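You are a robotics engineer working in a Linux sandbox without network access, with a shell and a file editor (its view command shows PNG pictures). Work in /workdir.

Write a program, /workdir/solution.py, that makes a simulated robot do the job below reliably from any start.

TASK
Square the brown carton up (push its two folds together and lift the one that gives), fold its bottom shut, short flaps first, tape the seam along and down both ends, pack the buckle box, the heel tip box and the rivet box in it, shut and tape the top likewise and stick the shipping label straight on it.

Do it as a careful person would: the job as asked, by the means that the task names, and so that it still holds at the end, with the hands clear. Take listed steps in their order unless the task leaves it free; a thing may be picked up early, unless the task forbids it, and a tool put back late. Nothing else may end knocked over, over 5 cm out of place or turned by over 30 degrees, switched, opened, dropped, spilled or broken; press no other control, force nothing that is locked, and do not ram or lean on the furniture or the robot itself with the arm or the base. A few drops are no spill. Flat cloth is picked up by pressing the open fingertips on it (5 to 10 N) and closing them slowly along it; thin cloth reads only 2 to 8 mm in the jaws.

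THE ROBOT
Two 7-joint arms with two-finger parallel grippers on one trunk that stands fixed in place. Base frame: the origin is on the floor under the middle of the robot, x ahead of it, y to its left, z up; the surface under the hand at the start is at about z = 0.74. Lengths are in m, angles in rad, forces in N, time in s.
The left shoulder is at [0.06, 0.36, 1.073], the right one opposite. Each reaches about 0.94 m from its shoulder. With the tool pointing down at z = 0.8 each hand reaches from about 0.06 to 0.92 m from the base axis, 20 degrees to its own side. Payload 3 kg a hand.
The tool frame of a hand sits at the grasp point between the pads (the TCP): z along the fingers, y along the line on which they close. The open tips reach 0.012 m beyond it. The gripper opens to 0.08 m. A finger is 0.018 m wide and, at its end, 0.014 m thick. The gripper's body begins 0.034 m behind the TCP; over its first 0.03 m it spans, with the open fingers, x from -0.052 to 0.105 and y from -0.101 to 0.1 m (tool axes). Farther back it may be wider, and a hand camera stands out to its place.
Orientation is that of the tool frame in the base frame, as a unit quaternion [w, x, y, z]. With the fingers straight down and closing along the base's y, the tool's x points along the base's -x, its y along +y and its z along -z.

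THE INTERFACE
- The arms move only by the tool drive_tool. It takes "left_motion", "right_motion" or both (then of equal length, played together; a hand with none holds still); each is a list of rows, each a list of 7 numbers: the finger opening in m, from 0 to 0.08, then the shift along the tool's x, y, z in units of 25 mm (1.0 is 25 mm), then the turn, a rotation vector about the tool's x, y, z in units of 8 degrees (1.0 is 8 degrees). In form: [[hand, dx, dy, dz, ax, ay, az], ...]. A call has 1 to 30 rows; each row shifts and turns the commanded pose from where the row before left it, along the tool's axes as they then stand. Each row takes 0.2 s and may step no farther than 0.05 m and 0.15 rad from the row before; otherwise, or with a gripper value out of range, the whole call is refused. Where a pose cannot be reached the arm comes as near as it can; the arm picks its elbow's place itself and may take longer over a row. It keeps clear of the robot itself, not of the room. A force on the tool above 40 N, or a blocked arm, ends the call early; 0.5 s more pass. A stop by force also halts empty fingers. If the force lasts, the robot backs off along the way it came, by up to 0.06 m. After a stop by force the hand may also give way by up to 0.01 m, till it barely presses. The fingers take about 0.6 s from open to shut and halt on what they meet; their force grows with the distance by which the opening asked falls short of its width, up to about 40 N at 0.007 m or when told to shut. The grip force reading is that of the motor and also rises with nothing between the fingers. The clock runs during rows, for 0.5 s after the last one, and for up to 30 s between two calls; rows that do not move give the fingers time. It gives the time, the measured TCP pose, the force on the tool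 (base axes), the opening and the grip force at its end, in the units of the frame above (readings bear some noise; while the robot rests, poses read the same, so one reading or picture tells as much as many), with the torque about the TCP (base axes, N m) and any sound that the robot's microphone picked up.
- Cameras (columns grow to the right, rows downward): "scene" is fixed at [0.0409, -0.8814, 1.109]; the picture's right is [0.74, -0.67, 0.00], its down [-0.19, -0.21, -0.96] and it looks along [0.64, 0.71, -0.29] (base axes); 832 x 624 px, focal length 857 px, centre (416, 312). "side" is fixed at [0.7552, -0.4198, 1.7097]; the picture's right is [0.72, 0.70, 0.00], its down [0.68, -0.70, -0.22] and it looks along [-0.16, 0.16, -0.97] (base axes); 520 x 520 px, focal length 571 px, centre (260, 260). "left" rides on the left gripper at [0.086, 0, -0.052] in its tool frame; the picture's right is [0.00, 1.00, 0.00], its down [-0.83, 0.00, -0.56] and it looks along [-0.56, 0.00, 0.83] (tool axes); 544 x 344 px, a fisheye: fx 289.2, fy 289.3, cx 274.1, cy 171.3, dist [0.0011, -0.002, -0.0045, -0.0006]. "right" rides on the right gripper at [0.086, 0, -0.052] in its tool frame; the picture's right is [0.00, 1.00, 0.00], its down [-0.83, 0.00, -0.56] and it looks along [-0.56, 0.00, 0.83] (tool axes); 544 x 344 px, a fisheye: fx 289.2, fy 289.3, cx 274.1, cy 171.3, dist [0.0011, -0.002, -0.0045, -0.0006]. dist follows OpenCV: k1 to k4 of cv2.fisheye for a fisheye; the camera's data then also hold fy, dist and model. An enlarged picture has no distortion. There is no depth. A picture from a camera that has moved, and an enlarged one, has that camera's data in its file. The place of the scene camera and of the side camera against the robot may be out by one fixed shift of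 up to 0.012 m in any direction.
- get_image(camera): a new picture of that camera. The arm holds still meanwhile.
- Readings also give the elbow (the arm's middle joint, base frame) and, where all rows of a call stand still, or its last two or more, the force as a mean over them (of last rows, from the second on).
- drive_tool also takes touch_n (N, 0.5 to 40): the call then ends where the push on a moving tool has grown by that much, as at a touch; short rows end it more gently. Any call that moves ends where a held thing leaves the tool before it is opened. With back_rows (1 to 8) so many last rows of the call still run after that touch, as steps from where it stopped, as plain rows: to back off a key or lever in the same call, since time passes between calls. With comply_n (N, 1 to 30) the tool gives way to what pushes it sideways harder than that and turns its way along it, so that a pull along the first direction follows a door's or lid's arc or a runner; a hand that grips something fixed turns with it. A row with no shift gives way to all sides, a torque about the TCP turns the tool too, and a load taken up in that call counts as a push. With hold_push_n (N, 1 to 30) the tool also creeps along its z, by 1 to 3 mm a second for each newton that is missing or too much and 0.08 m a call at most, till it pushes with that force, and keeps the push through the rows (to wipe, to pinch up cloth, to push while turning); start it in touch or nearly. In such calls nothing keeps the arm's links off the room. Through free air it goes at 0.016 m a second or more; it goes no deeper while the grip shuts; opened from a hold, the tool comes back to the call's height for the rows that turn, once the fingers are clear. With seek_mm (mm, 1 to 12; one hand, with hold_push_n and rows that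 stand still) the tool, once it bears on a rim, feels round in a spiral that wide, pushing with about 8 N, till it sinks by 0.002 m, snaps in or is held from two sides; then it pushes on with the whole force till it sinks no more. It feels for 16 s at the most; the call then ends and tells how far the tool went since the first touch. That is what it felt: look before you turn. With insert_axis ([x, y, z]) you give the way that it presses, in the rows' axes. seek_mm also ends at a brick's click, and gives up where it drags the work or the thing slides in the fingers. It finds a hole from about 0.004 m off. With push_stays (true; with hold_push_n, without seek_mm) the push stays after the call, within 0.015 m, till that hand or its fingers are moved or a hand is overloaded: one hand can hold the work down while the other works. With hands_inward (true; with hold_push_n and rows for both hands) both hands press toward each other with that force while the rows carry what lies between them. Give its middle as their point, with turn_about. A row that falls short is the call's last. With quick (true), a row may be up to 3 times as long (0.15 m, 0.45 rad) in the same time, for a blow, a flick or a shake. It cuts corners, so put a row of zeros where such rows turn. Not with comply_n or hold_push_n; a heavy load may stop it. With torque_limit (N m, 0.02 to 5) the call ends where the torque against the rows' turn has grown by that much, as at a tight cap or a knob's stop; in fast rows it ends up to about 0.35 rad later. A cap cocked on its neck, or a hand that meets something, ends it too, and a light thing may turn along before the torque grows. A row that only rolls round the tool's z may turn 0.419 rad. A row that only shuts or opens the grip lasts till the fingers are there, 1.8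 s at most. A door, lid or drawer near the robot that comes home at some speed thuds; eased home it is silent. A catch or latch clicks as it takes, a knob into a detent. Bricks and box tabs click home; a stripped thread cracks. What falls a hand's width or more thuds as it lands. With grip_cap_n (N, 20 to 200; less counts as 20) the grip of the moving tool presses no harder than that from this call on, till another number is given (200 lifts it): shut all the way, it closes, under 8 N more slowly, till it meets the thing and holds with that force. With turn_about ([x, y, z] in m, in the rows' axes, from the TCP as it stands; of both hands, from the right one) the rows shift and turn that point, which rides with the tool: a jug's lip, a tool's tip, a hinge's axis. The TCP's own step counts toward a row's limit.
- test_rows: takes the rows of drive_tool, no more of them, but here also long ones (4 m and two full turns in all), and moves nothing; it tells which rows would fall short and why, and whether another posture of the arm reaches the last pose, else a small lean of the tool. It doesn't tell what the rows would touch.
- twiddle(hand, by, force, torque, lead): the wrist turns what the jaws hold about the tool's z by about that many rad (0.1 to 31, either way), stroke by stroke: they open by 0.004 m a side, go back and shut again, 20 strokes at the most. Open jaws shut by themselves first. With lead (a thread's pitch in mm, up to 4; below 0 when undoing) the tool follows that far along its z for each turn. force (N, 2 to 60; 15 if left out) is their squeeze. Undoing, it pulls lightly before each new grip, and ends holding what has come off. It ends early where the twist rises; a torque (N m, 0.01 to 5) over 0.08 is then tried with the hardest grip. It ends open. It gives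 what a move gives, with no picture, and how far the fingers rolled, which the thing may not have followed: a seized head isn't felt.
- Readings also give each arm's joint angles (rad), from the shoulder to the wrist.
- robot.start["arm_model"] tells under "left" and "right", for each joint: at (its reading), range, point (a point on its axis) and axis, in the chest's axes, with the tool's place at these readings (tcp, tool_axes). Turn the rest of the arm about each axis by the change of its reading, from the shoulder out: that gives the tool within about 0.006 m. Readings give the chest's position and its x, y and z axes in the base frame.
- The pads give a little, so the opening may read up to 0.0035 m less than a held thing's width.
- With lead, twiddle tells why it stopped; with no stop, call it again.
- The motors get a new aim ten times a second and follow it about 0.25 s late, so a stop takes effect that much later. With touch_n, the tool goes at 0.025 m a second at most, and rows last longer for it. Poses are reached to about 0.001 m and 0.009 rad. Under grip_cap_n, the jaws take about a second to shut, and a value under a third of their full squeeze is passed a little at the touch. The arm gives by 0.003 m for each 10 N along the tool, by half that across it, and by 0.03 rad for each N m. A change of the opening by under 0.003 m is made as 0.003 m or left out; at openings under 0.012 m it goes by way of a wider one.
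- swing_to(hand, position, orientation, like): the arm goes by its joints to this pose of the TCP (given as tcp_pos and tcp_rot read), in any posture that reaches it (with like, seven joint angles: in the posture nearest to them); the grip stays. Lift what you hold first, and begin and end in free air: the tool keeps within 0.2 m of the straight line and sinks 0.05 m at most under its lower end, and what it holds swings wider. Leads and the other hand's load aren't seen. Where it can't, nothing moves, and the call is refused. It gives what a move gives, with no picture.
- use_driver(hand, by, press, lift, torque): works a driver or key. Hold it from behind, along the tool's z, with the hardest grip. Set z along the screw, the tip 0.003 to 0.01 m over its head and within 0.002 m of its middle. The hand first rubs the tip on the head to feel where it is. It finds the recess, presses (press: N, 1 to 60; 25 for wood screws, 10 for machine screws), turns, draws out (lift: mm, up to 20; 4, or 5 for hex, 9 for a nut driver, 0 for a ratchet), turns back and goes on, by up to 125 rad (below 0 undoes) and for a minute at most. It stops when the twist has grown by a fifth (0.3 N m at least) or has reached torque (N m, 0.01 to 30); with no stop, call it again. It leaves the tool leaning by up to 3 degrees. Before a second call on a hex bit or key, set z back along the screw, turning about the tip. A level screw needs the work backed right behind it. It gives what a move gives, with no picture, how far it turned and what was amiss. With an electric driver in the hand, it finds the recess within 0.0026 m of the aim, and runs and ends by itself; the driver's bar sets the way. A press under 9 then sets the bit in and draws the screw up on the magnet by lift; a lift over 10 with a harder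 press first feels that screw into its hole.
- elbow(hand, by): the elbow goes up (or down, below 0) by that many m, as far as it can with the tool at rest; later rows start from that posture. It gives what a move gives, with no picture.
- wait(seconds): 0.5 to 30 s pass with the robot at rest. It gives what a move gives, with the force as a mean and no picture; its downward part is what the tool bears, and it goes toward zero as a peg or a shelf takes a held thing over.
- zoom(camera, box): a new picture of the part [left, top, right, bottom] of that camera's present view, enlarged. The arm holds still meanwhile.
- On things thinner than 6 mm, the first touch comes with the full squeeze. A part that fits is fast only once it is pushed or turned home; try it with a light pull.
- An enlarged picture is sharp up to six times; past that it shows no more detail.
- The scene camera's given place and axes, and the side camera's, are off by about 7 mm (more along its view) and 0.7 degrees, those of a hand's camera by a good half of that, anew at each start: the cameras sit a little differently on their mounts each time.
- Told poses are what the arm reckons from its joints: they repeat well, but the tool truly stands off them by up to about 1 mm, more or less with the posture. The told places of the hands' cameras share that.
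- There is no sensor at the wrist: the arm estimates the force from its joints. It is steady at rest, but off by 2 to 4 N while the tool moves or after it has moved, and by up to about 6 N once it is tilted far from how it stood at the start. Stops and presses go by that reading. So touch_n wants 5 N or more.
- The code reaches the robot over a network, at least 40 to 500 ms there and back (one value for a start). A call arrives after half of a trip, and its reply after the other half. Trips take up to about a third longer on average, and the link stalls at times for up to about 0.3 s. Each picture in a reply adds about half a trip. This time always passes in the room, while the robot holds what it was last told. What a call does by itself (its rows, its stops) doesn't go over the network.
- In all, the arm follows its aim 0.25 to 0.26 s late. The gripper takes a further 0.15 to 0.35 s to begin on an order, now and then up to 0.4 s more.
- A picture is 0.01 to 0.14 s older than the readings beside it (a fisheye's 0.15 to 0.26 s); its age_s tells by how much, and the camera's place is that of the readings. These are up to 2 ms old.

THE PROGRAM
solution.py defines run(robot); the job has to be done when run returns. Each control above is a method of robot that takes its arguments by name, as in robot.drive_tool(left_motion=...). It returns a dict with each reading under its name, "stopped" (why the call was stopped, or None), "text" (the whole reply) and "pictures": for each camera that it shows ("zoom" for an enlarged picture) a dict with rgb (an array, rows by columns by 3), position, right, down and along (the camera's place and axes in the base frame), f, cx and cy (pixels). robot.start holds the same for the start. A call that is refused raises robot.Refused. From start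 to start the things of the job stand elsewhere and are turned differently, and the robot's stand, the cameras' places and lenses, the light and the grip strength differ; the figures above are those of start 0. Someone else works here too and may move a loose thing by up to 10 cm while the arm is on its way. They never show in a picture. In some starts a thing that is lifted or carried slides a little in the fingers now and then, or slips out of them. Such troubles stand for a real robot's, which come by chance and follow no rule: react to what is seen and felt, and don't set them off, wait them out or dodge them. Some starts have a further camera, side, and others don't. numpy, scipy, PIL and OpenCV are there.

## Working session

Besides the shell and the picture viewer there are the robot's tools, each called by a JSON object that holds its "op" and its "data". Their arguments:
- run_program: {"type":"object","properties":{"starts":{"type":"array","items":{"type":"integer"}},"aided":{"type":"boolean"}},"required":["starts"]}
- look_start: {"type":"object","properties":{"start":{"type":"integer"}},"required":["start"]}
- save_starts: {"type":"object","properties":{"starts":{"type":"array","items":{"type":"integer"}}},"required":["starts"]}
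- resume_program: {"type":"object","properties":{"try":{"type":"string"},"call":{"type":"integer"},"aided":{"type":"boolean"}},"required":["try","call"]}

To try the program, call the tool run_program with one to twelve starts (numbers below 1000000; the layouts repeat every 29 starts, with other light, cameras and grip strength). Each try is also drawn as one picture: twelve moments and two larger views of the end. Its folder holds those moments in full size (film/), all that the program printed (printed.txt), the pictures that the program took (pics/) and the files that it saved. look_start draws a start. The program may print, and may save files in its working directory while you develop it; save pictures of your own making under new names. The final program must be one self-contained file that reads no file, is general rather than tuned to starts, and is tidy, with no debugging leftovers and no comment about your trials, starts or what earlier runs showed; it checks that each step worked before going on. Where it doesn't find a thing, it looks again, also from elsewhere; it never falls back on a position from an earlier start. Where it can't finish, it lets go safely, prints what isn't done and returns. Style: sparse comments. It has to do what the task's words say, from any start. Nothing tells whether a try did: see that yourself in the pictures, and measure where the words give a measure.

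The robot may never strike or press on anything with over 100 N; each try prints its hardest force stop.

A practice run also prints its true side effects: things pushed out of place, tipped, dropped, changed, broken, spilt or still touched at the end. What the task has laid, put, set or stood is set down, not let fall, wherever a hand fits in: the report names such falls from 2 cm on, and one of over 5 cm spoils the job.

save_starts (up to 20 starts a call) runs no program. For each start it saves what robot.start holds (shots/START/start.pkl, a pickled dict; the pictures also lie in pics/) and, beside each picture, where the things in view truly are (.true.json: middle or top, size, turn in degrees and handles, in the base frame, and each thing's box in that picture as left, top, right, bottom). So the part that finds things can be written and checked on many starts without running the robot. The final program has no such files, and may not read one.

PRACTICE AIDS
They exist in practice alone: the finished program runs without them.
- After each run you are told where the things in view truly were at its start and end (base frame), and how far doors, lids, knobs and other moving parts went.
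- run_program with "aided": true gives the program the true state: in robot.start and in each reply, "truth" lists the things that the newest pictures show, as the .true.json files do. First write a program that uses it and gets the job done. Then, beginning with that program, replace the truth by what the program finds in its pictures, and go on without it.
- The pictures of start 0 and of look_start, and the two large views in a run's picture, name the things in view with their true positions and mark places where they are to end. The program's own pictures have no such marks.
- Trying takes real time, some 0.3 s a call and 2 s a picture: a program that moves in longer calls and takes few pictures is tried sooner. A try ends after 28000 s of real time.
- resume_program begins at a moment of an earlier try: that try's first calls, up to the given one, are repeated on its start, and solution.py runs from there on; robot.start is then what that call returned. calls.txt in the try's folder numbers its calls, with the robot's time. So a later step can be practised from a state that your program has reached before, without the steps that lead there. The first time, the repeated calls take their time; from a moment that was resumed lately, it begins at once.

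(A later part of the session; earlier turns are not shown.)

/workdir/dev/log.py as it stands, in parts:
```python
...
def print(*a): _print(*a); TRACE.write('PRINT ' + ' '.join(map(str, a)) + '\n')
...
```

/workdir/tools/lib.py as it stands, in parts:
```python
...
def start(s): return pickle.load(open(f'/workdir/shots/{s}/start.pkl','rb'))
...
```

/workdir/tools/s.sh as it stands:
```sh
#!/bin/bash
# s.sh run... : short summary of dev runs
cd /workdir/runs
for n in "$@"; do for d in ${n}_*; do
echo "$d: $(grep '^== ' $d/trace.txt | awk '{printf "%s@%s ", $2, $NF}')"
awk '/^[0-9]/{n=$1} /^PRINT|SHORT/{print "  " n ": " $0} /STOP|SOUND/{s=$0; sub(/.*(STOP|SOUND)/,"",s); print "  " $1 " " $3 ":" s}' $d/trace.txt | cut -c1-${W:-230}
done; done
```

{"op": "run_program", "data": {"starts": [4,13,21,15,24,16], "aided": true}}

```text
start 4: the program ran to its end; ended at 477 s after 246 calls; force stops 0; side effects: none; picture: runs/057_start4/film.png
truly, at the start (base frame, m): brown carton middle [0.5, -0.195, 0.742], turned -84.0 degrees; buckle box middle [0.425, 0.217, 0.766], turned 27.0 degrees; brown carton inside top [0.458, -0.199, 0.818], turned -84.0 degrees; heel tip box middle [0.464, 0.138, 0.767], turned 27.0 degrees; rivet box middle [0.502, 0.064, 0.764], turned 27.0 degrees; shipping label middle [0.634, 0.051, 0.815], turned -84.0 degrees; brown carton back bottom flap middle [0.428, -0.353, 0.751], turned to 0.0 degrees (shut 90.0, open 0.0); brown carton back wall middle [0.514, -0.344, 0.751], turned to 178.0 degrees (shut 90.0, open 0.0); brown carton front bottom flap middle [0.414, -0.203, 0.742], turned to 0.0 degrees (shut 90.0, open 0.0); brown carton right bottom flap middle [0.435, -0.382, 0.744], turned to -0.0 degrees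 (shut 90.0, open 0.0); brown carton right wall middle [0.517, -0.374, 0.744], turned to 2.0 degrees (shut 90.0, open 0.0); brown carton left bottom flap middle [0.415, -0.173, 0.748], turned to 0.0 degrees (shut 90.0, open 0.0); brown carton left wall middle [0.497, -0.165, 0.748], turned to 2.0 degrees (shut 90.0, open 0.0); brown carton back top flap middle [0.6, -0.336, 0.751], turned to 0.0 degrees (shut 90.0, open 0.0); order board middle [0.454, 0.137, 0.744], turned -63.0 degrees; label feeder middle [0.671, 0.056, 0.777], turned -84.0 degrees
truly, at the end (base frame, m): brown carton middle [0.536, -0.342, 0.864], turned 12.0 degrees; buckle box middle [0.425, 0.217, 0.766], turned 27.0 degrees; brown carton inside top [0.52, -0.267, 0.906], turned 12.0 degrees; heel tip box middle [0.464, 0.138, 0.767], turned 27.0 degrees; rivet box middle [0.502, 0.064, 0.764], turned 27.0 degrees; shipping label middle [0.634, 0.051, 0.815], turned -84.0 degrees; brown carton back bottom flap middle [0.512, -0.229, 0.912], turned to 90.3 degrees (shut 90.0, open 0.0); brown carton front bottom flap middle [0.528, -0.305, 0.912], turned to 90.1 degrees (shut 90.0, open 0.0); brown carton right bottom flap middle [0.587, -0.252, 0.908], turned to 90.0 degrees (shut 90.0, open 0.0); brown carton left bottom flap middle [0.453, -0.282, 0.908], turned to 90.0 degrees (shut 90.0, open 0.0); brown carton back wall middle [0.504, -0.192, 0.864], turned to 90.3 degrees (shut 90.0, open 0.0); brown carton right wall middle [0.625, -0.244, 0.864], turned to 89.7 degrees (shut 90.0, open 0.0); brown carton left wall middle [0.416, -0.289, 0.864], turned to 89.7 degrees (shut 90.0, open 0.0); brown carton back top flap middle [0.504, -0.192, 0.778], turned to 0.6 degrees (shut 90.0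, open 0.0); brown carton front top flap middle [0.536, -0.341, 0.778], turned to 1.2 degrees (shut 90.0, open 0.0); red tape gun middle [0.522, -0.508, 0.769], turned -11.0 degrees
truly, parts that move: brown carton back bottom flap turns from 90 (shut) to 0 (open) degrees: 0 at the start, -2.1 to 90.3 on the way, 90.3 at the end; brown carton back wall turns from 90 (shut) to 0 (open) degrees: 178 at the start, 45.2 to 178 on the way, 90.3 at the end; brown carton front bottom flap turns from 90 (shut) to 0 (open) degrees: 0 at the start, -0.5 to 90.2 on the way, 90.1 at the end; brown carton right bottom flap turns from 90 (shut) to 0 (open) degrees: -0 at the start, -0 to 110 on the way, 90 at the end; brown carton right wall turns from 90 (shut) to 0 (open) degrees: 2 at the start, 2 to 134.8 on the way, 89.7 at the end; brown carton left bottom flap turns from 90 (shut) to 0 (open) degrees: 0 at the start, 0 to 109.8 on the way, 90 at the end; brown carton left wall turns from 90 (shut) to 0 (open) degrees: 2 at the start, 2 to 134.8 on the way, 89.7 at the end; brown carton back top flap turns from 90 (shut) to 0 (open) degrees: 0 at the start, -0.2 to 1 on the way, 0.6 at the end
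Trying again: the roller did not meet the carton
Trying again: the roller did not meet the carton
Trying again: the roller did not meet the carton
FAILED 4 tape_shut: Trouble('the tape would not stick') at tape_shut:1294

start 13: the program ran to its end; ended at 446 s after 220 calls; force stops 0; side effects: none; picture: runs/057_start13/film.png
truly, at the start (base frame, m): brown carton middle [0.542, -0.286, 0.742], turned -83.0 degrees; buckle box middle [0.504, 0.095, 0.766], turned -16.0 degrees; brown carton inside top [0.5, -0.291, 0.818], turned -83.0 degrees; heel tip box middle [0.48, 0.01, 0.767], turned -16.0 degrees; rivet box middle [0.457, -0.071, 0.764], turned -16.0 degrees; shipping label middle [0.675, -0.028, 0.815], turned -96.0 degrees; brown carton back bottom flap middle [0.474, -0.445, 0.751], turned to 0.0 degrees (shut 90.0, open 0.0); brown carton front bottom flap middle [0.457, -0.296, 0.742], turned to 0.0 degrees (shut 90.0, open 0.0); brown carton left bottom flap middle [0.457, -0.266, 0.748], turned to 0.0 degrees (shut 90.0, open 0.0); order board middle [0.471, 0.016, 0.744], turned -106.0 degrees; brown carton back wall middle [0.56, -0.435, 0.751], turned to 178.0 degrees (shut 90.0, open 0.0); brown carton left wall middle [0.539, -0.256, 0.748], turned to 2.0 degrees (shut 90.0, open 0.0); brown carton back top flap middle [0.646, -0.425, 0.751], turned to 0.0 degrees (shut 90.0, open 0.0); brown carton left top flap middle [0.62, -0.246, 0.748], turned to 0.0 degrees (shut 90.0, open 0.0); brown carton front top flap middle [0.628, -0.276, 0.742], turned to 0.0 degrees (shut 90.0, open 0.0); red tape gun middle [0.549, -0.607, 0.769], turned 4.0 degrees
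truly, at the end (base frame, m): brown carton middle [0.525, -0.296, 0.848], turned 91.0 degrees; buckle box middle [0.504, 0.095, 0.766], turned -16.0 degrees; brown carton inside top [0.565, -0.219, 0.849], turned 91.0 degrees; heel tip box middle [0.48, 0.01, 0.767], turned -16.0 degrees; rivet box middle [0.457, -0.071, 0.764], turned -16.0 degrees; shipping label middle [0.675, -0.028, 0.815], turned -96.0 degrees; brown carton left top flap middle [0.44, -0.222, 0.955], turned to 0.0 degrees (shut 90.0, open 0.0); brown carton left wall middle [0.523, -0.22, 0.955], turned to 89.8 degrees (shut 90.0, open 0.0); brown carton left bottom flap middle [0.567, -0.219, 0.917], turned to 89.9 degrees (shut 90.0, open 0.0); brown carton back top flap middle [0.435, -0.145, 0.849], turned to 0.7 degrees (shut 90.0, open 0.0); brown carton front top flap middle [0.438, -0.298, 0.848], turned to 0.5 degrees (shut 90.0, open 0.0); brown carton back wall middle [0.521, -0.143, 0.849], turned to 90.2 degrees (shut 90.0, open 0.0); brown carton back bottom flap middle [0.57, -0.18, 0.849], turned to 90.3 degrees (shut 90.0, open 0.0); brown carton front bottom flap middle [0.572, -0.257, 0.849], turned to 90.2 degrees (shut 90.0, open 0.0); order board middle [0.471, 0.016, 0.744], turned -106.0 degrees; label feeder middle [0.713, -0.033, 0.777], turned -96.0 degrees
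truly, parts that move: brown carton back bottom flap turns from 90 (shut) to 0 (open) degrees: 0 at the start, -2 to 90.3 on the way, 90.3 at the end; brown carton front bottom flap turns from 90 (shut) to 0 (open) degrees: 0 at the start, -0.4 to 90.3 on the way, 90.2 at the end; brown carton left bottom flap turns from 90 (shut) to 0 (open) degrees: 0 at the start, 0 to 108.6 on the way, 89.9 at the end; brown carton back wall turns from 90 (shut) to 0 (open) degrees: 178 at the start, 45.5 to 178 on the way, 90.2 at the end; brown carton left wall turns from 90 (shut) to 0 (open) degrees: 2 at the start, 2 to 134.5 on the way, 89.8 at the end; brown carton back top flap turns from 90 (shut) to 0 (open) degrees: 0 at the start, 0 to 1.4 on the way, 0.7 at the end; brown carton left top flap turns from 90 (shut) to 0 (open) degrees: 0 at the start, 0 to 0 on the way, 0 at the end; brown carton front top flap turns from 90 (shut) to 0 (open) degrees: 0 at the start, -0.4 to 1.5 on the way, 0.5 at the end
Trying again: the left arm fell short
Trying again: the left arm fell short
Trying again: the left arm fell short
Trying again: the left arm fell short
Trying again: the left arm fell short
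Trying again: the left arm fell short
Trying again: the left arm fell short
FAILED 5 turn_over: Trouble('the carton could not be turned over') at turn_over:1092

start 21: the program ran to its end; ended at 580 s after 284 calls; force stops 0; side effects: none; picture: runs/057_start21/film.png
truly, at the start (base frame, m): brown carton middle [0.63, -0.336, 0.742], turned -71.0 degrees; buckle box middle [0.618, 0.05, 0.766], turned -8.0 degrees; brown carton inside top [0.59, -0.35, 0.818], turned -71.0 degrees; heel tip box middle [0.606, -0.037, 0.767], turned -8.0 degrees; rivet box middle [0.595, -0.121, 0.764], turned -8.0 degrees; shipping label middle [0.78, -0.049, 0.815], turned -105.0 degrees; order board middle [0.597, -0.033, 0.744], turned -98.0 degrees; brown carton left bottom flap middle [0.542, -0.334, 0.748], turned to 0.0 degrees (shut 90.0, open 0.0); brown carton front bottom flap middle [0.548, -0.364, 0.742], turned to 0.0 degrees (shut 90.0, open 0.0); brown carton back bottom flap middle [0.596, -0.506, 0.751], turned to 0.0 degrees (shut 90.0, open 0.0); brown carton right bottom flap middle [0.609, -0.533, 0.744], turned to -0.0 degrees (shut 90.0, open 0.0); brown carton left wall middle [0.62, -0.308, 0.748], turned to 2.0 degrees (shut 90.0, open 0.0); brown carton back wall middle [0.678, -0.478, 0.751], turned to 178.0 degrees (shut 90.0, open 0.0); label feeder middle [0.816, -0.06, 0.777], turned -105.0 degrees; brown carton right wall middle [0.687, -0.507, 0.744], turned to 2.0 degrees (shut 90.0, open 0.0); brown carton left top flap middle [0.698, -0.281, 0.748], turned to 0.0 degrees (shut 90.0, open 0.0)
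truly, at the end (base frame, m): brown carton middle [0.58, -0.345, 0.864], turned 2.0 degrees; buckle box middle [0.618, 0.05, 0.766], turned -8.0 degrees; brown carton inside top [0.577, -0.269, 0.906], turned 2.0 degrees; heel tip box middle [0.606, -0.037, 0.767], turned -8.0 degrees; rivet box middle [0.595, -0.121, 0.764], turned -8.0 degrees; shipping label middle [0.78, -0.049, 0.815], turned -105.0 degrees; brown carton left bottom flap middle [0.509, -0.271, 0.908], turned to 90.0 degrees (shut 90.0, open 0.0); brown carton back bottom flap middle [0.577, -0.23, 0.912], turned to 90.3 degrees (shut 90.0, open 0.0); brown carton right bottom flap middle [0.646, -0.266, 0.908], turned to 90.0 degrees (shut 90.0, open 0.0); brown carton left wall middle [0.471, -0.272, 0.864], turned to 89.6 degrees (shut 90.0, open 0.0); brown carton front bottom flap middle [0.578, -0.307, 0.912], turned to 90.3 degrees (shut 90.0, open 0.0); brown carton right wall middle [0.684, -0.265, 0.864], turned to 89.6 degrees (shut 90.0, open 0.0); brown carton back wall middle [0.576, -0.192, 0.864], turned to 90.4 degrees (shut 90.0, open 0.0); brown carton left top flap middle [0.471, -0.272, 0.782], turned to 0.0 degrees (shut 90.0, open 0.0); brown carton right top flap middle [0.684, -0.265, 0.782], turned to -0.0 degrees (shut 90.0, open 0.0); brown carton back top flap middle [0.576, -0.192, 0.778], turned to 0.5 degrees (shut 90.0, open 0.0)
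truly, parts that move: brown carton left bottom flap turns from 90 (shut) to 0 (open) degrees: 0 at the start, 0 to 106.3 on the way, 90 at the end; brown carton front bottom flap turns from 90 (shut) to 0 (open) degrees: 0 at the start, -0.3 to 90.3 on the way, 90.3 at the end; brown carton back bottom flap turns from 90 (shut) to 0 (open) degrees: 0 at the start, -2 to 90.3 on the way, 90.3 at the end; brown carton right bottom flap turns from 90 (shut) to 0 (open) degrees: -0 at the start, -0 to 112.8 on the way, 90 at the end; brown carton left wall turns from 90 (shut) to 0 (open) degrees: 2 at the start, 2 to 133.8 on the way, 89.6 at the end; brown carton back wall turns from 90 (shut) to 0 (open) degrees: 178 at the start, 46.2 to 178 on the way, 90.4 at the end; brown carton right wall turns from 90 (shut) to 0 (open) degrees: 2 at the start, 2 to 133.8 on the way, 89.6 at the end; brown carton left top flap turns from 90 (shut) to 0 (open) degrees: 0 at the start, 0 to 0 on the way, 0 at the end
Trying again: the folds were missed
Trying again: the roller did not meet the carton
Trying again: the roller did not meet the carton
Trying again: the roller did not meet the carton
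FAILED 4 tape_shut: Trouble('the tape would not stick') at tape_shut:1294

start 15: the program ran to its end; ended at 51 s after 38 calls; force stops 0; side effects: none; picture: runs/057_start15/film.png
truly, at the start (base frame, m): brown carton middle [0.494, -0.224, 0.742], turned -16.0 degrees; buckle box middle [0.452, 0.066, 0.766], turned -169.0 degrees; brown carton inside top [0.482, -0.264, 0.818], turned -16.0 degrees; heel tip box middle [0.436, 0.152, 0.767], turned -169.0 degrees; rivet box middle [0.42, 0.235, 0.764], turned -169.0 degrees; shipping label middle [0.708, 0.114, 0.815], turned -102.0 degrees; brown carton front bottom flap middle [0.47, -0.307, 0.742], turned to 0.0 degrees (shut 90.0, open 0.0); brown carton left bottom flap middle [0.442, -0.295, 0.748], turned to 0.0 degrees (shut 90.0, open 0.0); brown carton back bottom flap middle [0.614, -0.349, 0.751], turned to 0.0 degrees (shut 90.0, open 0.0); brown carton left wall middle [0.465, -0.215, 0.748], turned to 2.0 degrees (shut 90.0, open 0.0); brown carton back wall middle [0.638, -0.266, 0.751], turned to 178.0 degrees (shut 90.0, open 0.0); brown carton right bottom flap middle [0.644, -0.354, 0.744], turned to -0.0 degrees (shut 90.0, open 0.0); brown carton left top flap middle [0.489, -0.136, 0.748], turned to 0.0 degrees (shut 90.0, open 0.0); brown carton front top flap middle [0.519, -0.141, 0.742], turned to 0.0 degrees (shut 90.0, open 0.0); brown carton back top flap middle [0.662, -0.183, 0.751], turned to 0.0 degrees (shut 90.0, open 0.0); brown carton right top flap middle [0.69, -0.196, 0.744], turned to -0.0 degrees (shut 90.0, open 0.0)
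truly, at the end (base frame, m): brown carton middle [0.461, -0.172, 0.742], turned -32.0 degrees; buckle box middle [0.452, 0.066, 0.766], turned -169.0 degrees; brown carton inside top [0.439, -0.207, 0.818], turned -32.0 degrees; heel tip box middle [0.436, 0.152, 0.767], turned -169.0 degrees; rivet box middle [0.42, 0.235, 0.764], turned -169.0 degrees; shipping label middle [0.708, 0.114, 0.815], turned -102.0 degrees; brown carton back bottom flap middle [0.542, -0.324, 0.751], turned to 0.0 degrees (shut 90.0, open 0.0); brown carton left top flap middle [0.479, -0.086, 0.748], turned to 0.0 degrees (shut 90.0, open 0.0); brown carton front top flap middle [0.507, -0.098, 0.742], turned to 0.0 degrees (shut 90.0, open 0.0); brown carton right bottom flap middle [0.57, -0.337, 0.744], turned to -0.0 degrees (shut 90.0, open 0.0); brown carton left wall middle [0.435, -0.156, 0.748], turned to 2.0 degrees (shut 90.0, open 0.0); brown carton back wall middle [0.588, -0.251, 0.751], turned to 178.0 degrees (shut 90.0, open 0.0); brown carton front bottom flap middle [0.415, -0.245, 0.742], turned to 0.0 degrees (shut 90.0, open 0.0); brown carton back top flap middle [0.634, -0.178, 0.751], turned to 0.2 degrees (shut 90.0, open 0.0); red tape gun middle [0.526, -0.571, 0.769], turned 10.0 degrees; brown carton left bottom flap middle [0.392, -0.225, 0.748], turned to 0.0 degrees (shut 90.0, open 0.0)
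truly, parts that move: brown carton front bottom flap turns from 90 (shut) to 0 (open) degrees: 0 at the start, 0 to 0 on the way, 0 at the end; brown carton left bottom flap turns from 90 (shut) to 0 (open) degrees: 0 at the start, 0 to 0 on the way, 0 at the end; brown carton back bottom flap turns from 90 (shut) to 0 (open) degrees: 0 at the start, 0 to 0 on the way, 0 at the end; brown carton left wall turns from 90 (shut) to 0 (open) degrees: 2 at the start, 2 to 2 on the way, 2 at the end; brown carton back wall turns from 90 (shut) to 0 (open) degrees: 178 at the start, 178 to 178 on the way, 178 at the end; brown carton right bottom flap turns from 90 (shut) to 0 (open) degrees: -0 at the start, -0 to -0 on the way, -0 at the end; brown carton left top flap turns from 90 (shut) to 0 (open) degrees: 0 at the start, 0 to 0 on the way, 0 at the end; brown carton front top flap turns from 90 (shut) to 0 (open) degrees: 0 at the start, 0 to 0 on the way, 0 at the end
FAILED 1 square_up: Trouble('the carton was not found') at square_up:987 lay_flat_ready:917 find_tube:874

start 24: the program ran to its end; ended at 462 s after 215 calls; force stops 0; side effects: none; picture: runs/057_start24/film.png
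truly, at the start (base frame, m): brown carton middle [0.644, -0.294, 0.742], turned -56.0 degrees; buckle box middle [0.589, 0.022, 0.766], turned 169.0 degrees; brown carton inside top [0.61, -0.318, 0.818], turned -56.0 degrees; heel tip box middle [0.607, 0.109, 0.767], turned 169.0 degrees; rivet box middle [0.623, 0.191, 0.764], turned 169.0 degrees; shipping label middle [0.777, -0.017, 0.815], turned -112.0 degrees; brown carton left bottom flap middle [0.559, -0.316, 0.748], turned to 0.0 degrees (shut 90.0, open 0.0); brown carton front bottom flap middle [0.573, -0.343, 0.742], turned to 0.0 degrees (shut 90.0, open 0.0); brown carton left wall middle [0.627, -0.27, 0.748], turned to 2.0 degrees (shut 90.0, open 0.0); brown carton back bottom flap middle [0.658, -0.467, 0.751], turned to 0.0 degrees (shut 90.0, open 0.0); brown carton left top flap middle [0.695, -0.223, 0.748], turned to 0.0 degrees (shut 90.0, open 0.0); brown carton front top flap middle [0.716, -0.246, 0.742], turned to 0.0 degrees (shut 90.0, open 0.0); order board middle [0.616, 0.104, 0.744], turned 79.0 degrees; brown carton right bottom flap middle [0.678, -0.49, 0.744], turned to -0.0 degrees (shut 90.0, open 0.0); brown carton back wall middle [0.729, -0.418, 0.751], turned to 178.0 degrees (shut 90.0, open 0.0); brown carton right wall middle [0.746, -0.443, 0.744], turned to 2.0 degrees (shut 90.0, open 0.0)
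truly, at the end (base frame, m): brown carton middle [0.548, -0.244, 0.864], turned 6.0 degrees; buckle box middle [0.589, 0.022, 0.766], turned 169.0 degrees; brown carton inside top [0.54, -0.168, 0.906], turned 6.0 degrees; heel tip box middle [0.607, 0.109, 0.767], turned 169.0 degrees; rivet box middle [0.623, 0.191, 0.764], turned 169.0 degrees; shipping label middle [0.777, -0.017, 0.815], turned -112.0 degrees; brown carton front bottom flap middle [0.545, -0.214, 0.935], turned to 52.3 degrees (shut 90.0, open 0.0); brown carton back bottom flap middle [0.535, -0.122, 0.935], turned to 52.5 degrees (shut 90.0, open 0.0); brown carton left bottom flap middle [0.472, -0.175, 0.91], turned to 87.2 degrees (shut 90.0, open 0.0); brown carton back wall middle [0.532, -0.092, 0.864], turned to 90.2 degrees (shut 90.0, open 0.0); brown carton right bottom flap middle [0.609, -0.161, 0.91], turned to 87.2 degrees (shut 90.0, open 0.0); brown carton left wall middle [0.434, -0.179, 0.864], turned to 89.8 degrees (shut 90.0, open 0.0); brown carton right wall middle [0.646, -0.156, 0.864], turned to 89.8 degrees (shut 90.0, open 0.0); brown carton front top flap middle [0.548, -0.244, 0.778], turned to 0.4 degrees (shut 90.0, open 0.0); brown carton back top flap middle [0.532, -0.092, 0.778], turned to 1.1 degrees (shut 90.0, open 0.0); brown carton left top flap middle [0.434, -0.179, 0.782], turned to 0.0 degrees (shut 90.0, open 0.0)
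truly, parts that move: brown carton left bottom flap turns from 90 (shut) to 0 (open) degrees: 0 at the start, 0 to 109.4 on the way, 87.2 at the end; brown carton front bottom flap turns from 90 (shut) to 0 (open) degrees: 0 at the start, -0.7 to 90.3 on the way, 52.3 at the end; brown carton left wall turns from 90 (shut) to 0 (open) degrees: 2 at the start, 2 to 135 on the way, 89.8 at the end; brown carton back bottom flap turns from 90 (shut) to 0 (open) degrees: 0 at the start, -2 to 90.3 on the way, 52.5 at the end; brown carton left top flap turns from 90 (shut) to 0 (open) degrees: 0 at the start, 0 to 0 on the way, 0 at the end; brown carton front top flap turns from 90 (shut) to 0 (open) degrees: 0 at the start, 0 to 1.5 on the way, 0.4 at the end; brown carton right bottom flap turns from 90 (shut) to 0 (open) degrees: -0 at the start, -0 to 112.7 on the way, 87.2 at the end; brown carton back wall turns from 90 (shut) to 0 (open) degrees: 178 at the start, 45 to 178 on the way, 90.2 at the end
Trying again: the roller did not meet the carton
Trying again: the roller did not meet the carton
Trying again: a held thing slipped out
FAILED 4 tape_shut: Trouble('the tape would not stick') at tape_shut:1294

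start 16: the program ran to its end; ended at 677 s after 387 calls; force stops 0; side effects: none; picture: runs/057_start16/film.png
truly, at the start (base frame, m): brown carton middle [0.596, -0.113, 0.742], turned -79.0 degrees; buckle box middle [0.584, 0.247, 0.766], turned -39.0 degrees; brown carton inside top [0.555, -0.121, 0.818], turned -79.0 degrees; heel tip box middle [0.529, 0.178, 0.767], turned -39.0 degrees; rivet box middle [0.476, 0.113, 0.764], turned -39.0 degrees; shipping label middle [0.697, 0.163, 0.815], turned -91.0 degrees; brown carton back wall middle [0.624, -0.26, 0.751], turned to 178.0 degrees (shut 90.0, open 0.0); brown carton back bottom flap middle [0.54, -0.276, 0.751], turned to 0.0 degrees (shut 90.0, open 0.0); order board middle [0.523, 0.187, 0.744], turned -129.0 degrees; brown carton right bottom flap middle [0.549, -0.305, 0.744], turned to -0.0 degrees (shut 90.0, open 0.0); brown carton back top flap middle [0.709, -0.243, 0.751], turned to 0.0 degrees (shut 90.0, open 0.0); brown carton front bottom flap middle [0.511, -0.129, 0.742], turned to 0.0 degrees (shut 90.0, open 0.0); brown carton left wall middle [0.59, -0.083, 0.748], turned to 2.0 degrees (shut 90.0, open 0.0); brown carton left bottom flap middle [0.509, -0.099, 0.748], turned to 0.0 degrees (shut 90.0, open 0.0); brown carton right top flap middle [0.711, -0.274, 0.744], turned to -0.0 degrees (shut 90.0, open 0.0); brown carton front top flap middle [0.681, -0.096, 0.742], turned to 0.0 degrees (shut 90.0, open 0.0)
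truly, at the end (base frame, m): brown carton middle [0.603, -0.169, 0.79], turned -90.0 degrees; buckle box middle [0.525, -0.167, 0.762], turned 0.0 degrees; brown carton inside top [0.526, -0.169, 0.748], turned -90.0 degrees; heel tip box middle [0.526, -0.112, 0.766], turned 0.0 degrees; rivet box middle [0.527, -0.222, 0.763], turned -1.0 degrees; shipping label middle [0.697, 0.163, 0.815], turned -91.0 degrees; brown carton front top flap middle [0.603, -0.169, 0.876], turned to 0.4 degrees (shut 90.0, open 0.0); brown carton back top flap middle [0.45, -0.169, 0.876], turned to 1.2 degrees (shut 90.0, open 0.0); brown carton left top flap middle [0.526, -0.061, 0.872], turned to -1.3 degrees (shut 90.0, open 0.0); brown carton right top flap middle [0.526, -0.277, 0.872], turned to -1.4 degrees (shut 90.0, open 0.0); brown carton back wall middle [0.449, -0.169, 0.79], turned to 90.3 degrees (shut 90.0, open 0.0); brown carton left wall middle [0.526, -0.062, 0.79], turned to 89.7 degrees (shut 90.0, open 0.0); brown carton right wall middle [0.526, -0.276, 0.79], turned to 89.7 degrees (shut 90.0, open 0.0); brown carton front bottom flap middle [0.565, -0.169, 0.742], turned to 90.0 degrees (shut 90.0, open 0.0); brown carton left bottom flap middle [0.526, -0.1, 0.745], turned to 89.7 degrees (shut 90.0, open 0.0); brown carton right bottom flap middle [0.526, -0.238, 0.745], turned to 89.7 degrees (shut 90.0, open 0.0)
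truly, parts that move: brown carton back wall turns from 90 (shut) to 0 (open) degrees: 178 at the start, 45.7 to 178 on the way, 90.3 at the end; brown carton back bottom flap turns from 90 (shut) to 0 (open) degrees: 0 at the start, -2 to 90.3 on the way, 90 at the end; brown carton right bottom flap turns from 90 (shut) to 0 (open) degrees: -0 at the start, -0 to 111.2 on the way, 89.7 at the end; brown carton back top flap turns from 90 (shut) to 0 (open) degrees: 0 at the start, 0 to 2.3 on the way, 1.2 at the end; brown carton front bottom flap turns from 90 (shut) to 0 (open) degrees: 0 at the start, -0.6 to 90.3 on the way, 90 at the end; brown carton left wall turns from 90 (shut) to 0 (open) degrees: 2 at the start, 2 to 134.3 on the way, 89.7 at the end; brown carton left bottom flap turns from 90 (shut) to 0 (open) degrees: 0 at the start, 0 to 107.2 on the way, 89.7 at the end; brown carton right top flap turns from 90 (shut) to 0 (open) degrees: -0 at the start, -1.4 to 0.1 on the way, -1.4 at the end
Trying again: the rivet box could not be gripped
Trying again: the rivet box could not be gripped
Trying again: the rivet box could not be gripped
FAILED 6 pack: Trouble('the rivet box could not be packed') at pack:1358
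```

```bash
cd /workdir; tools/s.sh 057 | cut -c1-200 | awk '!s[substr($0,8)]++' | head -50; for s in 4 21 24; do echo $s; grep -m14 'roll_onto_wall\|tape_seam:1219\|tape_seam:123[0-9]' runs/057_start$s/trace.txt | sed 's/ drive//; s/(0\./(./g; s/ 0\./ ./g; s/-0\./-./g; s/ t90.*//; s/w[0-9.]* //g'; done
```

```text
057_start13: 0@0 1@6 2@54 3@76 4@116 5@168 end@220 
  137 roll_onto_wall:1224: heard: rip
  139 tape_seam:1242: heard: rip
  140 tape_seam:1247: heard: rip
  142 tape_seam:1249: heard: rip, rip, rip, rip
  143 tape_seam:1249: heard: rip, rip, rip
  144 tape_seam:1249: heard: rip
  153 tape_seam:1257: heard: rip, snap
  180:    SHORT left h: row 11 (row 11: the arm would meet the other arm; short by 0.003 m and 0.035 rad)[[-0.84, -0.777, 1.977, 1.984, -1.25, 0.892, 0.609]]
  180: PRINT Trying again: the left arm fell short
  186:    SHORT left h: row 11 (row 11: the arm would meet the other arm; short by 0.004 m and 0.035 rad)[[-1.183, -0.497, 2.435, 1.976, -1.517, 1.18, 0.651]]
  192:    SHORT left h: row 11 (row 11: the arm would meet the other arm; short by 0.009 m and 0.087 rad)[[-1.164, -0.501, 2.414, 1.979, -1.506, 1.185, 0.6]]
  198:    SHORT left h: row 11 (row 11: the arm would meet the other arm; short by 0.006 m and 0.052 rad)[[-1.169, -0.494, 2.419, 1.983, -1.52, 1.175, 0.635]]
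  204:    SHORT left h: row 11 (row 11: the arm would meet the other arm; short by 0.007 m and 0.07 rad)[[-1.175, -0.496, 2.424, 1.983, -1.52, 1.19, 0.621]]
  210:    SHORT left h: row 11 (row 11: the arm would meet the other arm; short by 0.006 m and 0.052 rad)[[-1.182, -0.49, 2.435, 1.984, -1.524, 1.185, 0.641]]
  216:    SHORT left h: row 11 (row 11: the arm would meet the other arm; short by 0.012 m and 0.122 rad)[[-1.173, -0.476, 2.424, 2.0, -1.532, 1.183, 0.576]]
  218: PRINT FAILED 5 turn_over: Trouble('the carton could not be turned over') at turn_over:1092
057_start15: 0@0 1@6 end@38 
  36: PRINT FAILED 1 square_up: Trouble('the carton was not found') at square_up:987 lay_flat_ready:917 find_tube:874
057_start16: 0@0 1@6 2@54 3@69 4@109 5@159 6@181 end@387 
  128 tape_seam:1242: heard: rip, rip
  129 tape_seam:1247: heard: rip, rip
  138 tape_seam:1253: heard: rip
  201 put_in:1339: heard: thud
  288: PRINT Trying again: the rivet box could not be gripped
  386: PRINT FAILED 6 pack: Trouble('the rivet box could not be packed') at pack:1358
057_start21: 0@0 1@6 2@59 3@81 4@121 end@284 
  34: PRINT Trying again: the folds were missed
  162: PRINT Trying again: the roller did not meet the carton
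  165 let_go:852: heard: snap
  282: PRINT FAILED 4 tape_shut: Trouble('the tape would not stick') at tape_shut:1294
057_start24: 0@0 1@6 2@52 3@74 4@114 end@215 
  210 tape_seam:1238: heard: thud
  210: PRINT Trying again: a held thing slipped out
057_start4: 0@0 1@6 2@53 3@75 4@115 end@246 
  187 tape_seam:1249: heard: snap
4
131 264s tape_seam:1238 L(.490 -.268 .926) F(0 1 10) R(.723 -.266 1.052) F(-2 2 -4) T0.69 C(.551 -.347 .864) y1
132 266s roll_onto_wall:1224 L(.490 -.268 .926) F(-1 1 11) R(.706 -.265 1.052) F(2 2 -5) T0.24 C(.551 -.348 .864) y1
133 267s roll_onto_wall:1224 L(.490 -.268 .926) F(-2 0 11) R(.702 -.265 1.053) F(3 2 -6) T-.10 C(.550 -.348 .864) y1
134 268s roll_onto_wall:1224 L(.490 -.268 .926) F(-3 1 11) R(.701 -.265 1.053) F(4 2 -5) T-.10 C(.550 -.348 .864) y1
135 268s roll_onto_wall:1224 L(.490 -.268 .926) F(-2 0 10) R(.699 -.265 1.052) F(3 2 -5) T-.03 C(.550 -.348 .864) y1
136 269s roll_onto_wall:1224 L(.490 -.268 .926) F(-3 1 11) R(.698 -.265 1.053) F(4 2 -4) T-.05 C(.550 -.348 .864) y1
137 270s roll_onto_wall:1224 L(.490 -.268 .926) F(-3 0 11) R(.696 -.265 1.053) F(4 3 -4) T-.09 C(.550 -.348 .864) y1
138 271s roll_onto_wall:1224 L(.490 -.268 .926) F(-3 0 11) R(.694 -.265 1.052) F(4 3 -3) T-.23 C(.550 -.348 .864) y1
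149 306s roll_onto_wall:1224 L(.604 -.217 .928) F(-2 -1 12) R(.307 -.269 1.058) F(-1 2 -3) T1.01 C(.550 -.348 .864) y1
150 306s roll_onto_wall:1224 L(.604 -.217 .928) F(-2 -0 12) R(.310 -.269 1.058) F(-2 2 -4) T1.00 C(.550 -.348 .864) y1
151 307s roll_onto_wall:1224 L(.604 -.217 .928) F(-2 -1 12) R(.314 -.269 1.059) F(-2 2 -4) T1.03 C(.550 -.348 .864) y1
152 308s roll_onto_wall:1224 L(.605 -.217 .928) F(-1 -1 11) R(.317 -.268 1.059) F(-5 3 -4) T1.43 C(.551 -.348 .864) y1
153 309s roll_onto_wall:1224 L(.605 -.217 .928) F(-0 -2 11) R(.321 -.268 1.058) F(-7 3 -5) T1.56 C(.551 -.348 .864) y1
154 310s roll_onto_wall:1224 L(.605 -.217 .928) F(-0 -2 12) R(.324 -.268 1.059) F(-7 4 -4) T1.62 C(.552 -.348 .864) y1
21
139 304s tape_seam:1238 L(.499 -.262 .926) F(0 -1 10) R(.731 -.258 1.104) F(3 0 2) T-.28 C(.559 -.343 .864) y1
140 305s tape_seam:1238 L(.499 -.262 .926) F(-0 -2 10) R(.731 -.258 1.053) F(2 1 2) T-.12 C(.559 -.343 .864) y1
141 306s roll_onto_wall:1224 L(.499 -.262 .926) F(-0 -2 10) R(.713 -.259 1.053) F(6 1 1) T-.91 C(.559 -.343 .864) y1
142 307s roll_onto_wall:1224 L(.499 -.262 .926) F(-1 -2 10) R(.712 -.259 1.053) F(8 1 2) T-.83 C(.559 -.343 .864) y1
143 308s roll_onto_wall:1224 L(.499 -.262 .926) F(-1 -2 10) R(.710 -.259 1.053) F(8 0 1) T-.86 C(.559 -.343 .864) y1
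144 309s roll_onto_wall:1224 L(.498 -.262 .926) F(-1 -2 10) R(.709 -.259 1.053) F(9 1 1) T-1.09 C(.559 -.343 .864) y1
155 343s roll_onto_wall:1224 L(.614 -.211 .928) F(-2 1 10) R(.322 -.263 1.057) F(2 0 1) T-.22 C(.559 -.344 .864) y1
156 344s roll_onto_wall:1224 L(.614 -.211 .928) F(-2 0 11) R(.325 -.262 1.057) F(0 0 1) T0.21 C(.559 -.344 .864) y1
157 345s roll_onto_wall:1224 L(.614 -.211 .928) F(-1 0 10) R(.329 -.262 1.056) F(-1 -1 2) T0.61 C(.560 -.344 .864) y1
158 346s roll_onto_wall:1224 L(.614 -.211 .928) F(-1 1 10) R(.330 -.261 1.056) F(-1 -0 2) T0.51 C(.560 -.344 .864) y1
159 346s roll_onto_wall:1224 L(.614 -.211 .928) F(-1 0 10) R(.332 -.261 1.057) F(-2 0 2) T0.57 C(.561 -.344 .864) y1
160 347s roll_onto_wall:1224 L(.615 -.211 .928) F(-0 0 10) R(.334 -.261 1.057) F(-2 0 1) T0.66 C(.561 -.344 .864) y1
161 348s roll_onto_wall:1224 L(.615 -.211 .928) F(-0 1 10) R(.335 -.262 1.057) F(-1 -1 1) T0.49 C(.561 -.344 .864) y1
162 349s roll_onto_wall:1224 L(.615 -.211 .928) F(-0 0 10) R(.338 -.262 1.056) F(-1 -0 1) T0.65 C(.561 -.344 .864) y1
24
130 296s tape_seam:1238 L(.512 -.176 .926) F(-1 1 10) R(.744 -.172 1.101) F(-0 1 -2) T0.33 C(.573 -.259 .864) y1
131 297s tape_seam:1238 L(.512 -.176 .926) F(-1 0 10) R(.744 -.173 1.052) F(-0 1 -2) T0.16 C(.573 -.259 .864) y1
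132 299s roll_onto_wall:1224 L(.512 -.176 .926) F(-1 1 10) R(.727 -.174 1.052) F(4 1 -3) T-.46 C(.573 -.259 .864) y1
133 300s roll_onto_wall:1224 L(.512 -.176 .926) F(-1 0 10) R(.724 -.174 1.052) F(5 1 -2) T-.54 C(.573 -.259 .864) y1
134 301s roll_onto_wall:1224 L(.512 -.176 .926) F(-1 1 10) R(.722 -.174 1.052) F(5 0 -2) T-.48 C(.573 -.259 .864) y1
135 302s roll_onto_wall:1224 L(.512 -.176 .926) F(-1 1 10) R(.720 -.174 1.051) F(4 0 -3) T-.40 C(.573 -.259 .864) y1
136 303s roll_onto_wall:1224 L(.512 -.176 .926) F(-2 1 11) R(.716 -.174 1.052) F(4 1 -2) T-.64 C(.573 -.259 .864) y1
137 304s roll_onto_wall:1224 L(.512 -.176 .926) F(-2 1 10) R(.715 -.174 1.052) F(4 0 -3) T-.64 C(.573 -.259 .864) y1
138 305s roll_onto_wall:1224 L(.512 -.176 .926) F(-2 1 10) R(.714 -.175 1.052) F(4 2 -2) T-.58 C(.573 -.259 .864) y1
139 306s roll_onto_wall:1224 L(.512 -.176 .926) F(-2 0 10) R(.712 -.174 1.052) F(4 2 -3) T-.46 C(.573 -.259 .864) y1
163 359s tape_seam:1238 L(.487 -.183 .926) F(-1 0 11) R(.715 -.144 1.102) F(-1 0 -2) T0.28 C(.557 -.248 .864) y9
164 360s tape_seam:1238 L(.487 -.183 .926) F(-0 -0 11) R(.715 -.145 1.052) F(-0 0 -2) T0.27 C(.557 -.248 .864) y9
165 362s roll_onto_wall:1224 L(.487 -.183 .926) F(-1 0 11) R(.699 -.147 1.052) F(4 1 -4) T-.32 C(.557 -.248 .864) y9
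166 363s roll_onto_wall:1224 L(.487 -.183 .926) F(-1 0 12) R(.696 -.147 1.051) F(4 2 -3) T-.57 C(.557 -.248 .864) y9
```

```bash
cd /workdir && p() { awk -v a=$2 -v b=$3 '$1>=a && $1<=b' runs/057_start$1/trace.txt | sed 's/ drive//; s/(0\./(./g; s/ 0\./ ./g; s/-0\./-./g; s/ t90 w90 B:[0-9,]* T:[-0-9,]*//; s/ L([^)]*) F([^)]*) w[0-9.]*//; s/^\([0-9]*\) [0-9]*s [a-z_]*:/\1 /; s/SOUND heard://' ; }; echo 4; p 4 128 158; echo 13; p 13 131 154; python3 - <<'E'
import pickle
r=pickle.load(open('/workdir/shots/0/start.pkl','rb')); print([k for k in r])
E
```

```text
4
128 800 R(.474 -.608 .771) F(-1 -2 2) w22.1 C(.551 -.347 .864) y1
129 803 R(.473 -.608 .801) F(-2 -2 -3) w22.1 C(.551 -.347 .864) y1
130 720 R(.475 -.608 1.003) F(-2 -2 -3) w22.1 T0.42 C(.551 -.348 .864) y1
131 1238 R(.723 -.266 1.052) F(-2 2 -4) w22.1 T0.69 C(.551 -.347 .864) y1
132 1224 R(.706 -.265 1.052) F(2 2 -5) w22.1 T0.24 C(.551 -.348 .864) y1  rip
133 1224 R(.702 -.265 1.053) F(3 2 -6) w22.1 T-.10 C(.550 -.348 .864) y1
134 1224 R(.701 -.265 1.053) F(4 2 -5) w22.3 T-.10 C(.550 -.348 .864) y1
135 1224 R(.699 -.265 1.052) F(3 2 -5) w22.3 T-.03 C(.550 -.348 .864) y1
136 1224 R(.698 -.265 1.053) F(4 2 -4) w22.5 T-.05 C(.550 -.348 .864) y1
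137 1224 R(.696 -.265 1.053) F(4 3 -4) w22.7 T-.09 C(.550 -.348 .864) y1
138 1224 R(.694 -.265 1.052) F(4 3 -3) w22.9 T-.23 C(.550 -.348 .864) y1
139 1242 R(.686 -.265 1.106) F(-2 1 2) w22.1 T0.92 C(.550 -.348 .864) y1  rip, rip
140 1247 R(.654 -.264 1.101) F(1 1 8) w22.1 T1.20 C(.550 -.348 .864) y1  rip
141 1248 R(.654 -.265 1.101) F(-0 -1 7) w22.1 T1.48 C(.550 -.347 .864) y1
142 1249 R(.505 -.266 1.113) F(-0 2 6) w22.1 T0.66 C(.550 -.347 .864) y1  rip, rip, rip, rip
143 1249 R(.363 -.267 1.082) F(-2 1 7) w22.1 T-.22 C(.550 -.347 .864) y1  rip, rip, rip
144 1249 R(.333 -.267 1.070) F(-1 2 4) w22.1 T0.01 C(.550 -.347 .864) y1  rip
145 1251 R(.333 -.267 1.069) F(-2 1 5) w22.1 T0.03 C(.550 -.347 .864) y1
146 215 R(.333 -.267 1.069) F(-2 1 5) w22.1 T0.01 C(.550 -.348 .864) y1
147 215 R(.333 -.267 1.069) F(-2 1 5) w22.1 T-.02 C(.550 -.348 .864) y1
148 1253 R(.300 -.269 1.056) F(-1 3 -3) w22.1 T1.10 C(.550 -.348 .864) y1
149 1224 R(.307 -.269 1.058) F(-1 2 -3) w22.1 T1.01 C(.550 -.348 .864) y1
150 1224 R(.310 -.269 1.058) F(-2 2 -4) w22.1 T1.00 C(.550 -.348 .864) y1
151 1224 R(.314 -.269 1.059) F(-2 2 -4) w22.1 T1.03 C(.550 -.348 .864) y1
152 1224 R(.317 -.268 1.059) F(-5 3 -4) w22.1 T1.43 C(.551 -.348 .864) y1
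153 1224 R(.321 -.268 1.058) F(-7 3 -5) w22.3 T1.56 C(.551 -.348 .864) y1  rip
154 1224 R(.324 -.268 1.059) F(-7 4 -4) w22.5 T1.62 C(.552 -.348 .864) y1
155 1224 R(.327 -.268 1.059) F(-6 3 -5) w22.9 T1.65 C(.552 -.348 .864) y1
156 1224 R(.328 -.268 1.059) F(-7 4 -5) w23.1 T1.60 C(.552 -.348 .864) y1
157 849 R(.330 -.269 1.059) F(-4 3 -5) w23.1 T1.15 C(.556 -.348 .864) y1
158 720 R(.330 -.269 1.059) F(-3 3 -5) w23.1 T1.01 C(.556 -.348 .864) y1
13
131 800 R(.512 -.726 .772) F(-2 0 0) w21.8 C(.563 -.294 .864) y1
132 800 R(.512 -.726 .772) F(-0 -1 -0) w21.8 C(.563 -.294 .864) y1
133 803 R(.511 -.726 .802) F(1 -1 -6) w21.8 C(.563 -.294 .864) y1
134 720 R(.511 -.725 1.003) F(0 -1 -4) w21.8 T0.45 C(.563 -.294 .864) y1
135 1238 R(.734 -.212 1.128) F(-3 0 -5) w21.8 T0.77 C(.563 -.294 .864) y1
136 1238 R(.735 -.211 1.053) F(-3 1 -5) w21.8 T0.86 C(.563 -.294 .864) y1
137 1224 R(.717 -.212 1.052) F(2 1 -5) w21.8 T0.09 C(.563 -.294 .864) y1  rip
138 1224 R(.716 -.212 1.052) F(3 1 -5) w21.8 T-.17 C(.563 -.294 .864) y1
139 1242 R(.708 -.212 1.105) F(-2 1 -4) w21.8 T0.76 C(.563 -.294 .864) y1  rip
140 1247 R(.676 -.212 1.099) F(-0 1 3) w21.8 T1.14 C(.563 -.294 .864) y1  rip
141 1248 C(.563 -.293 .864) y1
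142 1249 R(.527 -.214 1.110) F(-1 1 3) w21.8 T0.64 C(.563 -.293 .864) y1  rip, rip, rip, rip
143 1249 R(.385 -.217 1.079) F(-1 0 5) w21.8 T-.14 C(.563 -.293 .864) y1  rip, rip, rip
144 1249 R(.354 -.218 1.067) F(-2 0 6) w21.8 T-.08 C(.563 -.293 .864) y1  rip
145 1251 R(.354 -.217 1.067) F(-3 0 5) w21.8 T-.11 C(.563 -.293 .864) y1
146 215 R(.354 -.217 1.067) F(-2 0 5) w21.8 T-.11 C(.563 -.293 .864) y1
147 215 R(.354 -.217 1.067) F(-2 0 5) w21.8 T-.11 C(.563 -.294 .864) y1
148 1253 R(.323 -.217 1.053) F(-2 1 -4) w21.8 T0.94 C(.563 -.294 .864) y1
149 1224 R(.329 -.218 1.056) F(-3 0 -5) w21.8 T0.97 C(.563 -.294 .864) y1
150 1224 R(.332 -.217 1.056) F(-7 0 -4) w21.8 T1.52 C(.564 -.294 .864) y1
151 1224 R(.334 -.217 1.056) F(-8 0 -4) w21.8 T1.52 C(.565 -.294 .864) y1  rip
152 1224 R(.335 -.216 1.055) F(-8 -0 -4) w22.2 T1.69 C(.565 -.294 .864) y1
153 1257 R(.388 -.215 1.042) F(-15 -0 2) w22.2 T1.83 C(.568 -.293 .864) y2  rip, snap
154 1257 R(.392 -.215 1.044) F(-15 0 4) w22.2 T1.83 C(.568 -.293 .864) y2
['stopped', 'text', 'clock', 'left_tcp_pos', 'left_tcp_rot', 'left_contact_force', 'left_ft_torque', 'left_width', 'left_grasp_force', 'left_joint angles', 'left_elbow', 'right_tcp_pos', 'right_tcp_rot', 'right_contact_force', 'right_ft_torque', 'right_width', 'right_grasp_force', 'right_joint angles', 'right_elbow', 'chest position', 'chest axes', 'pictures', 'arm_model']
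```

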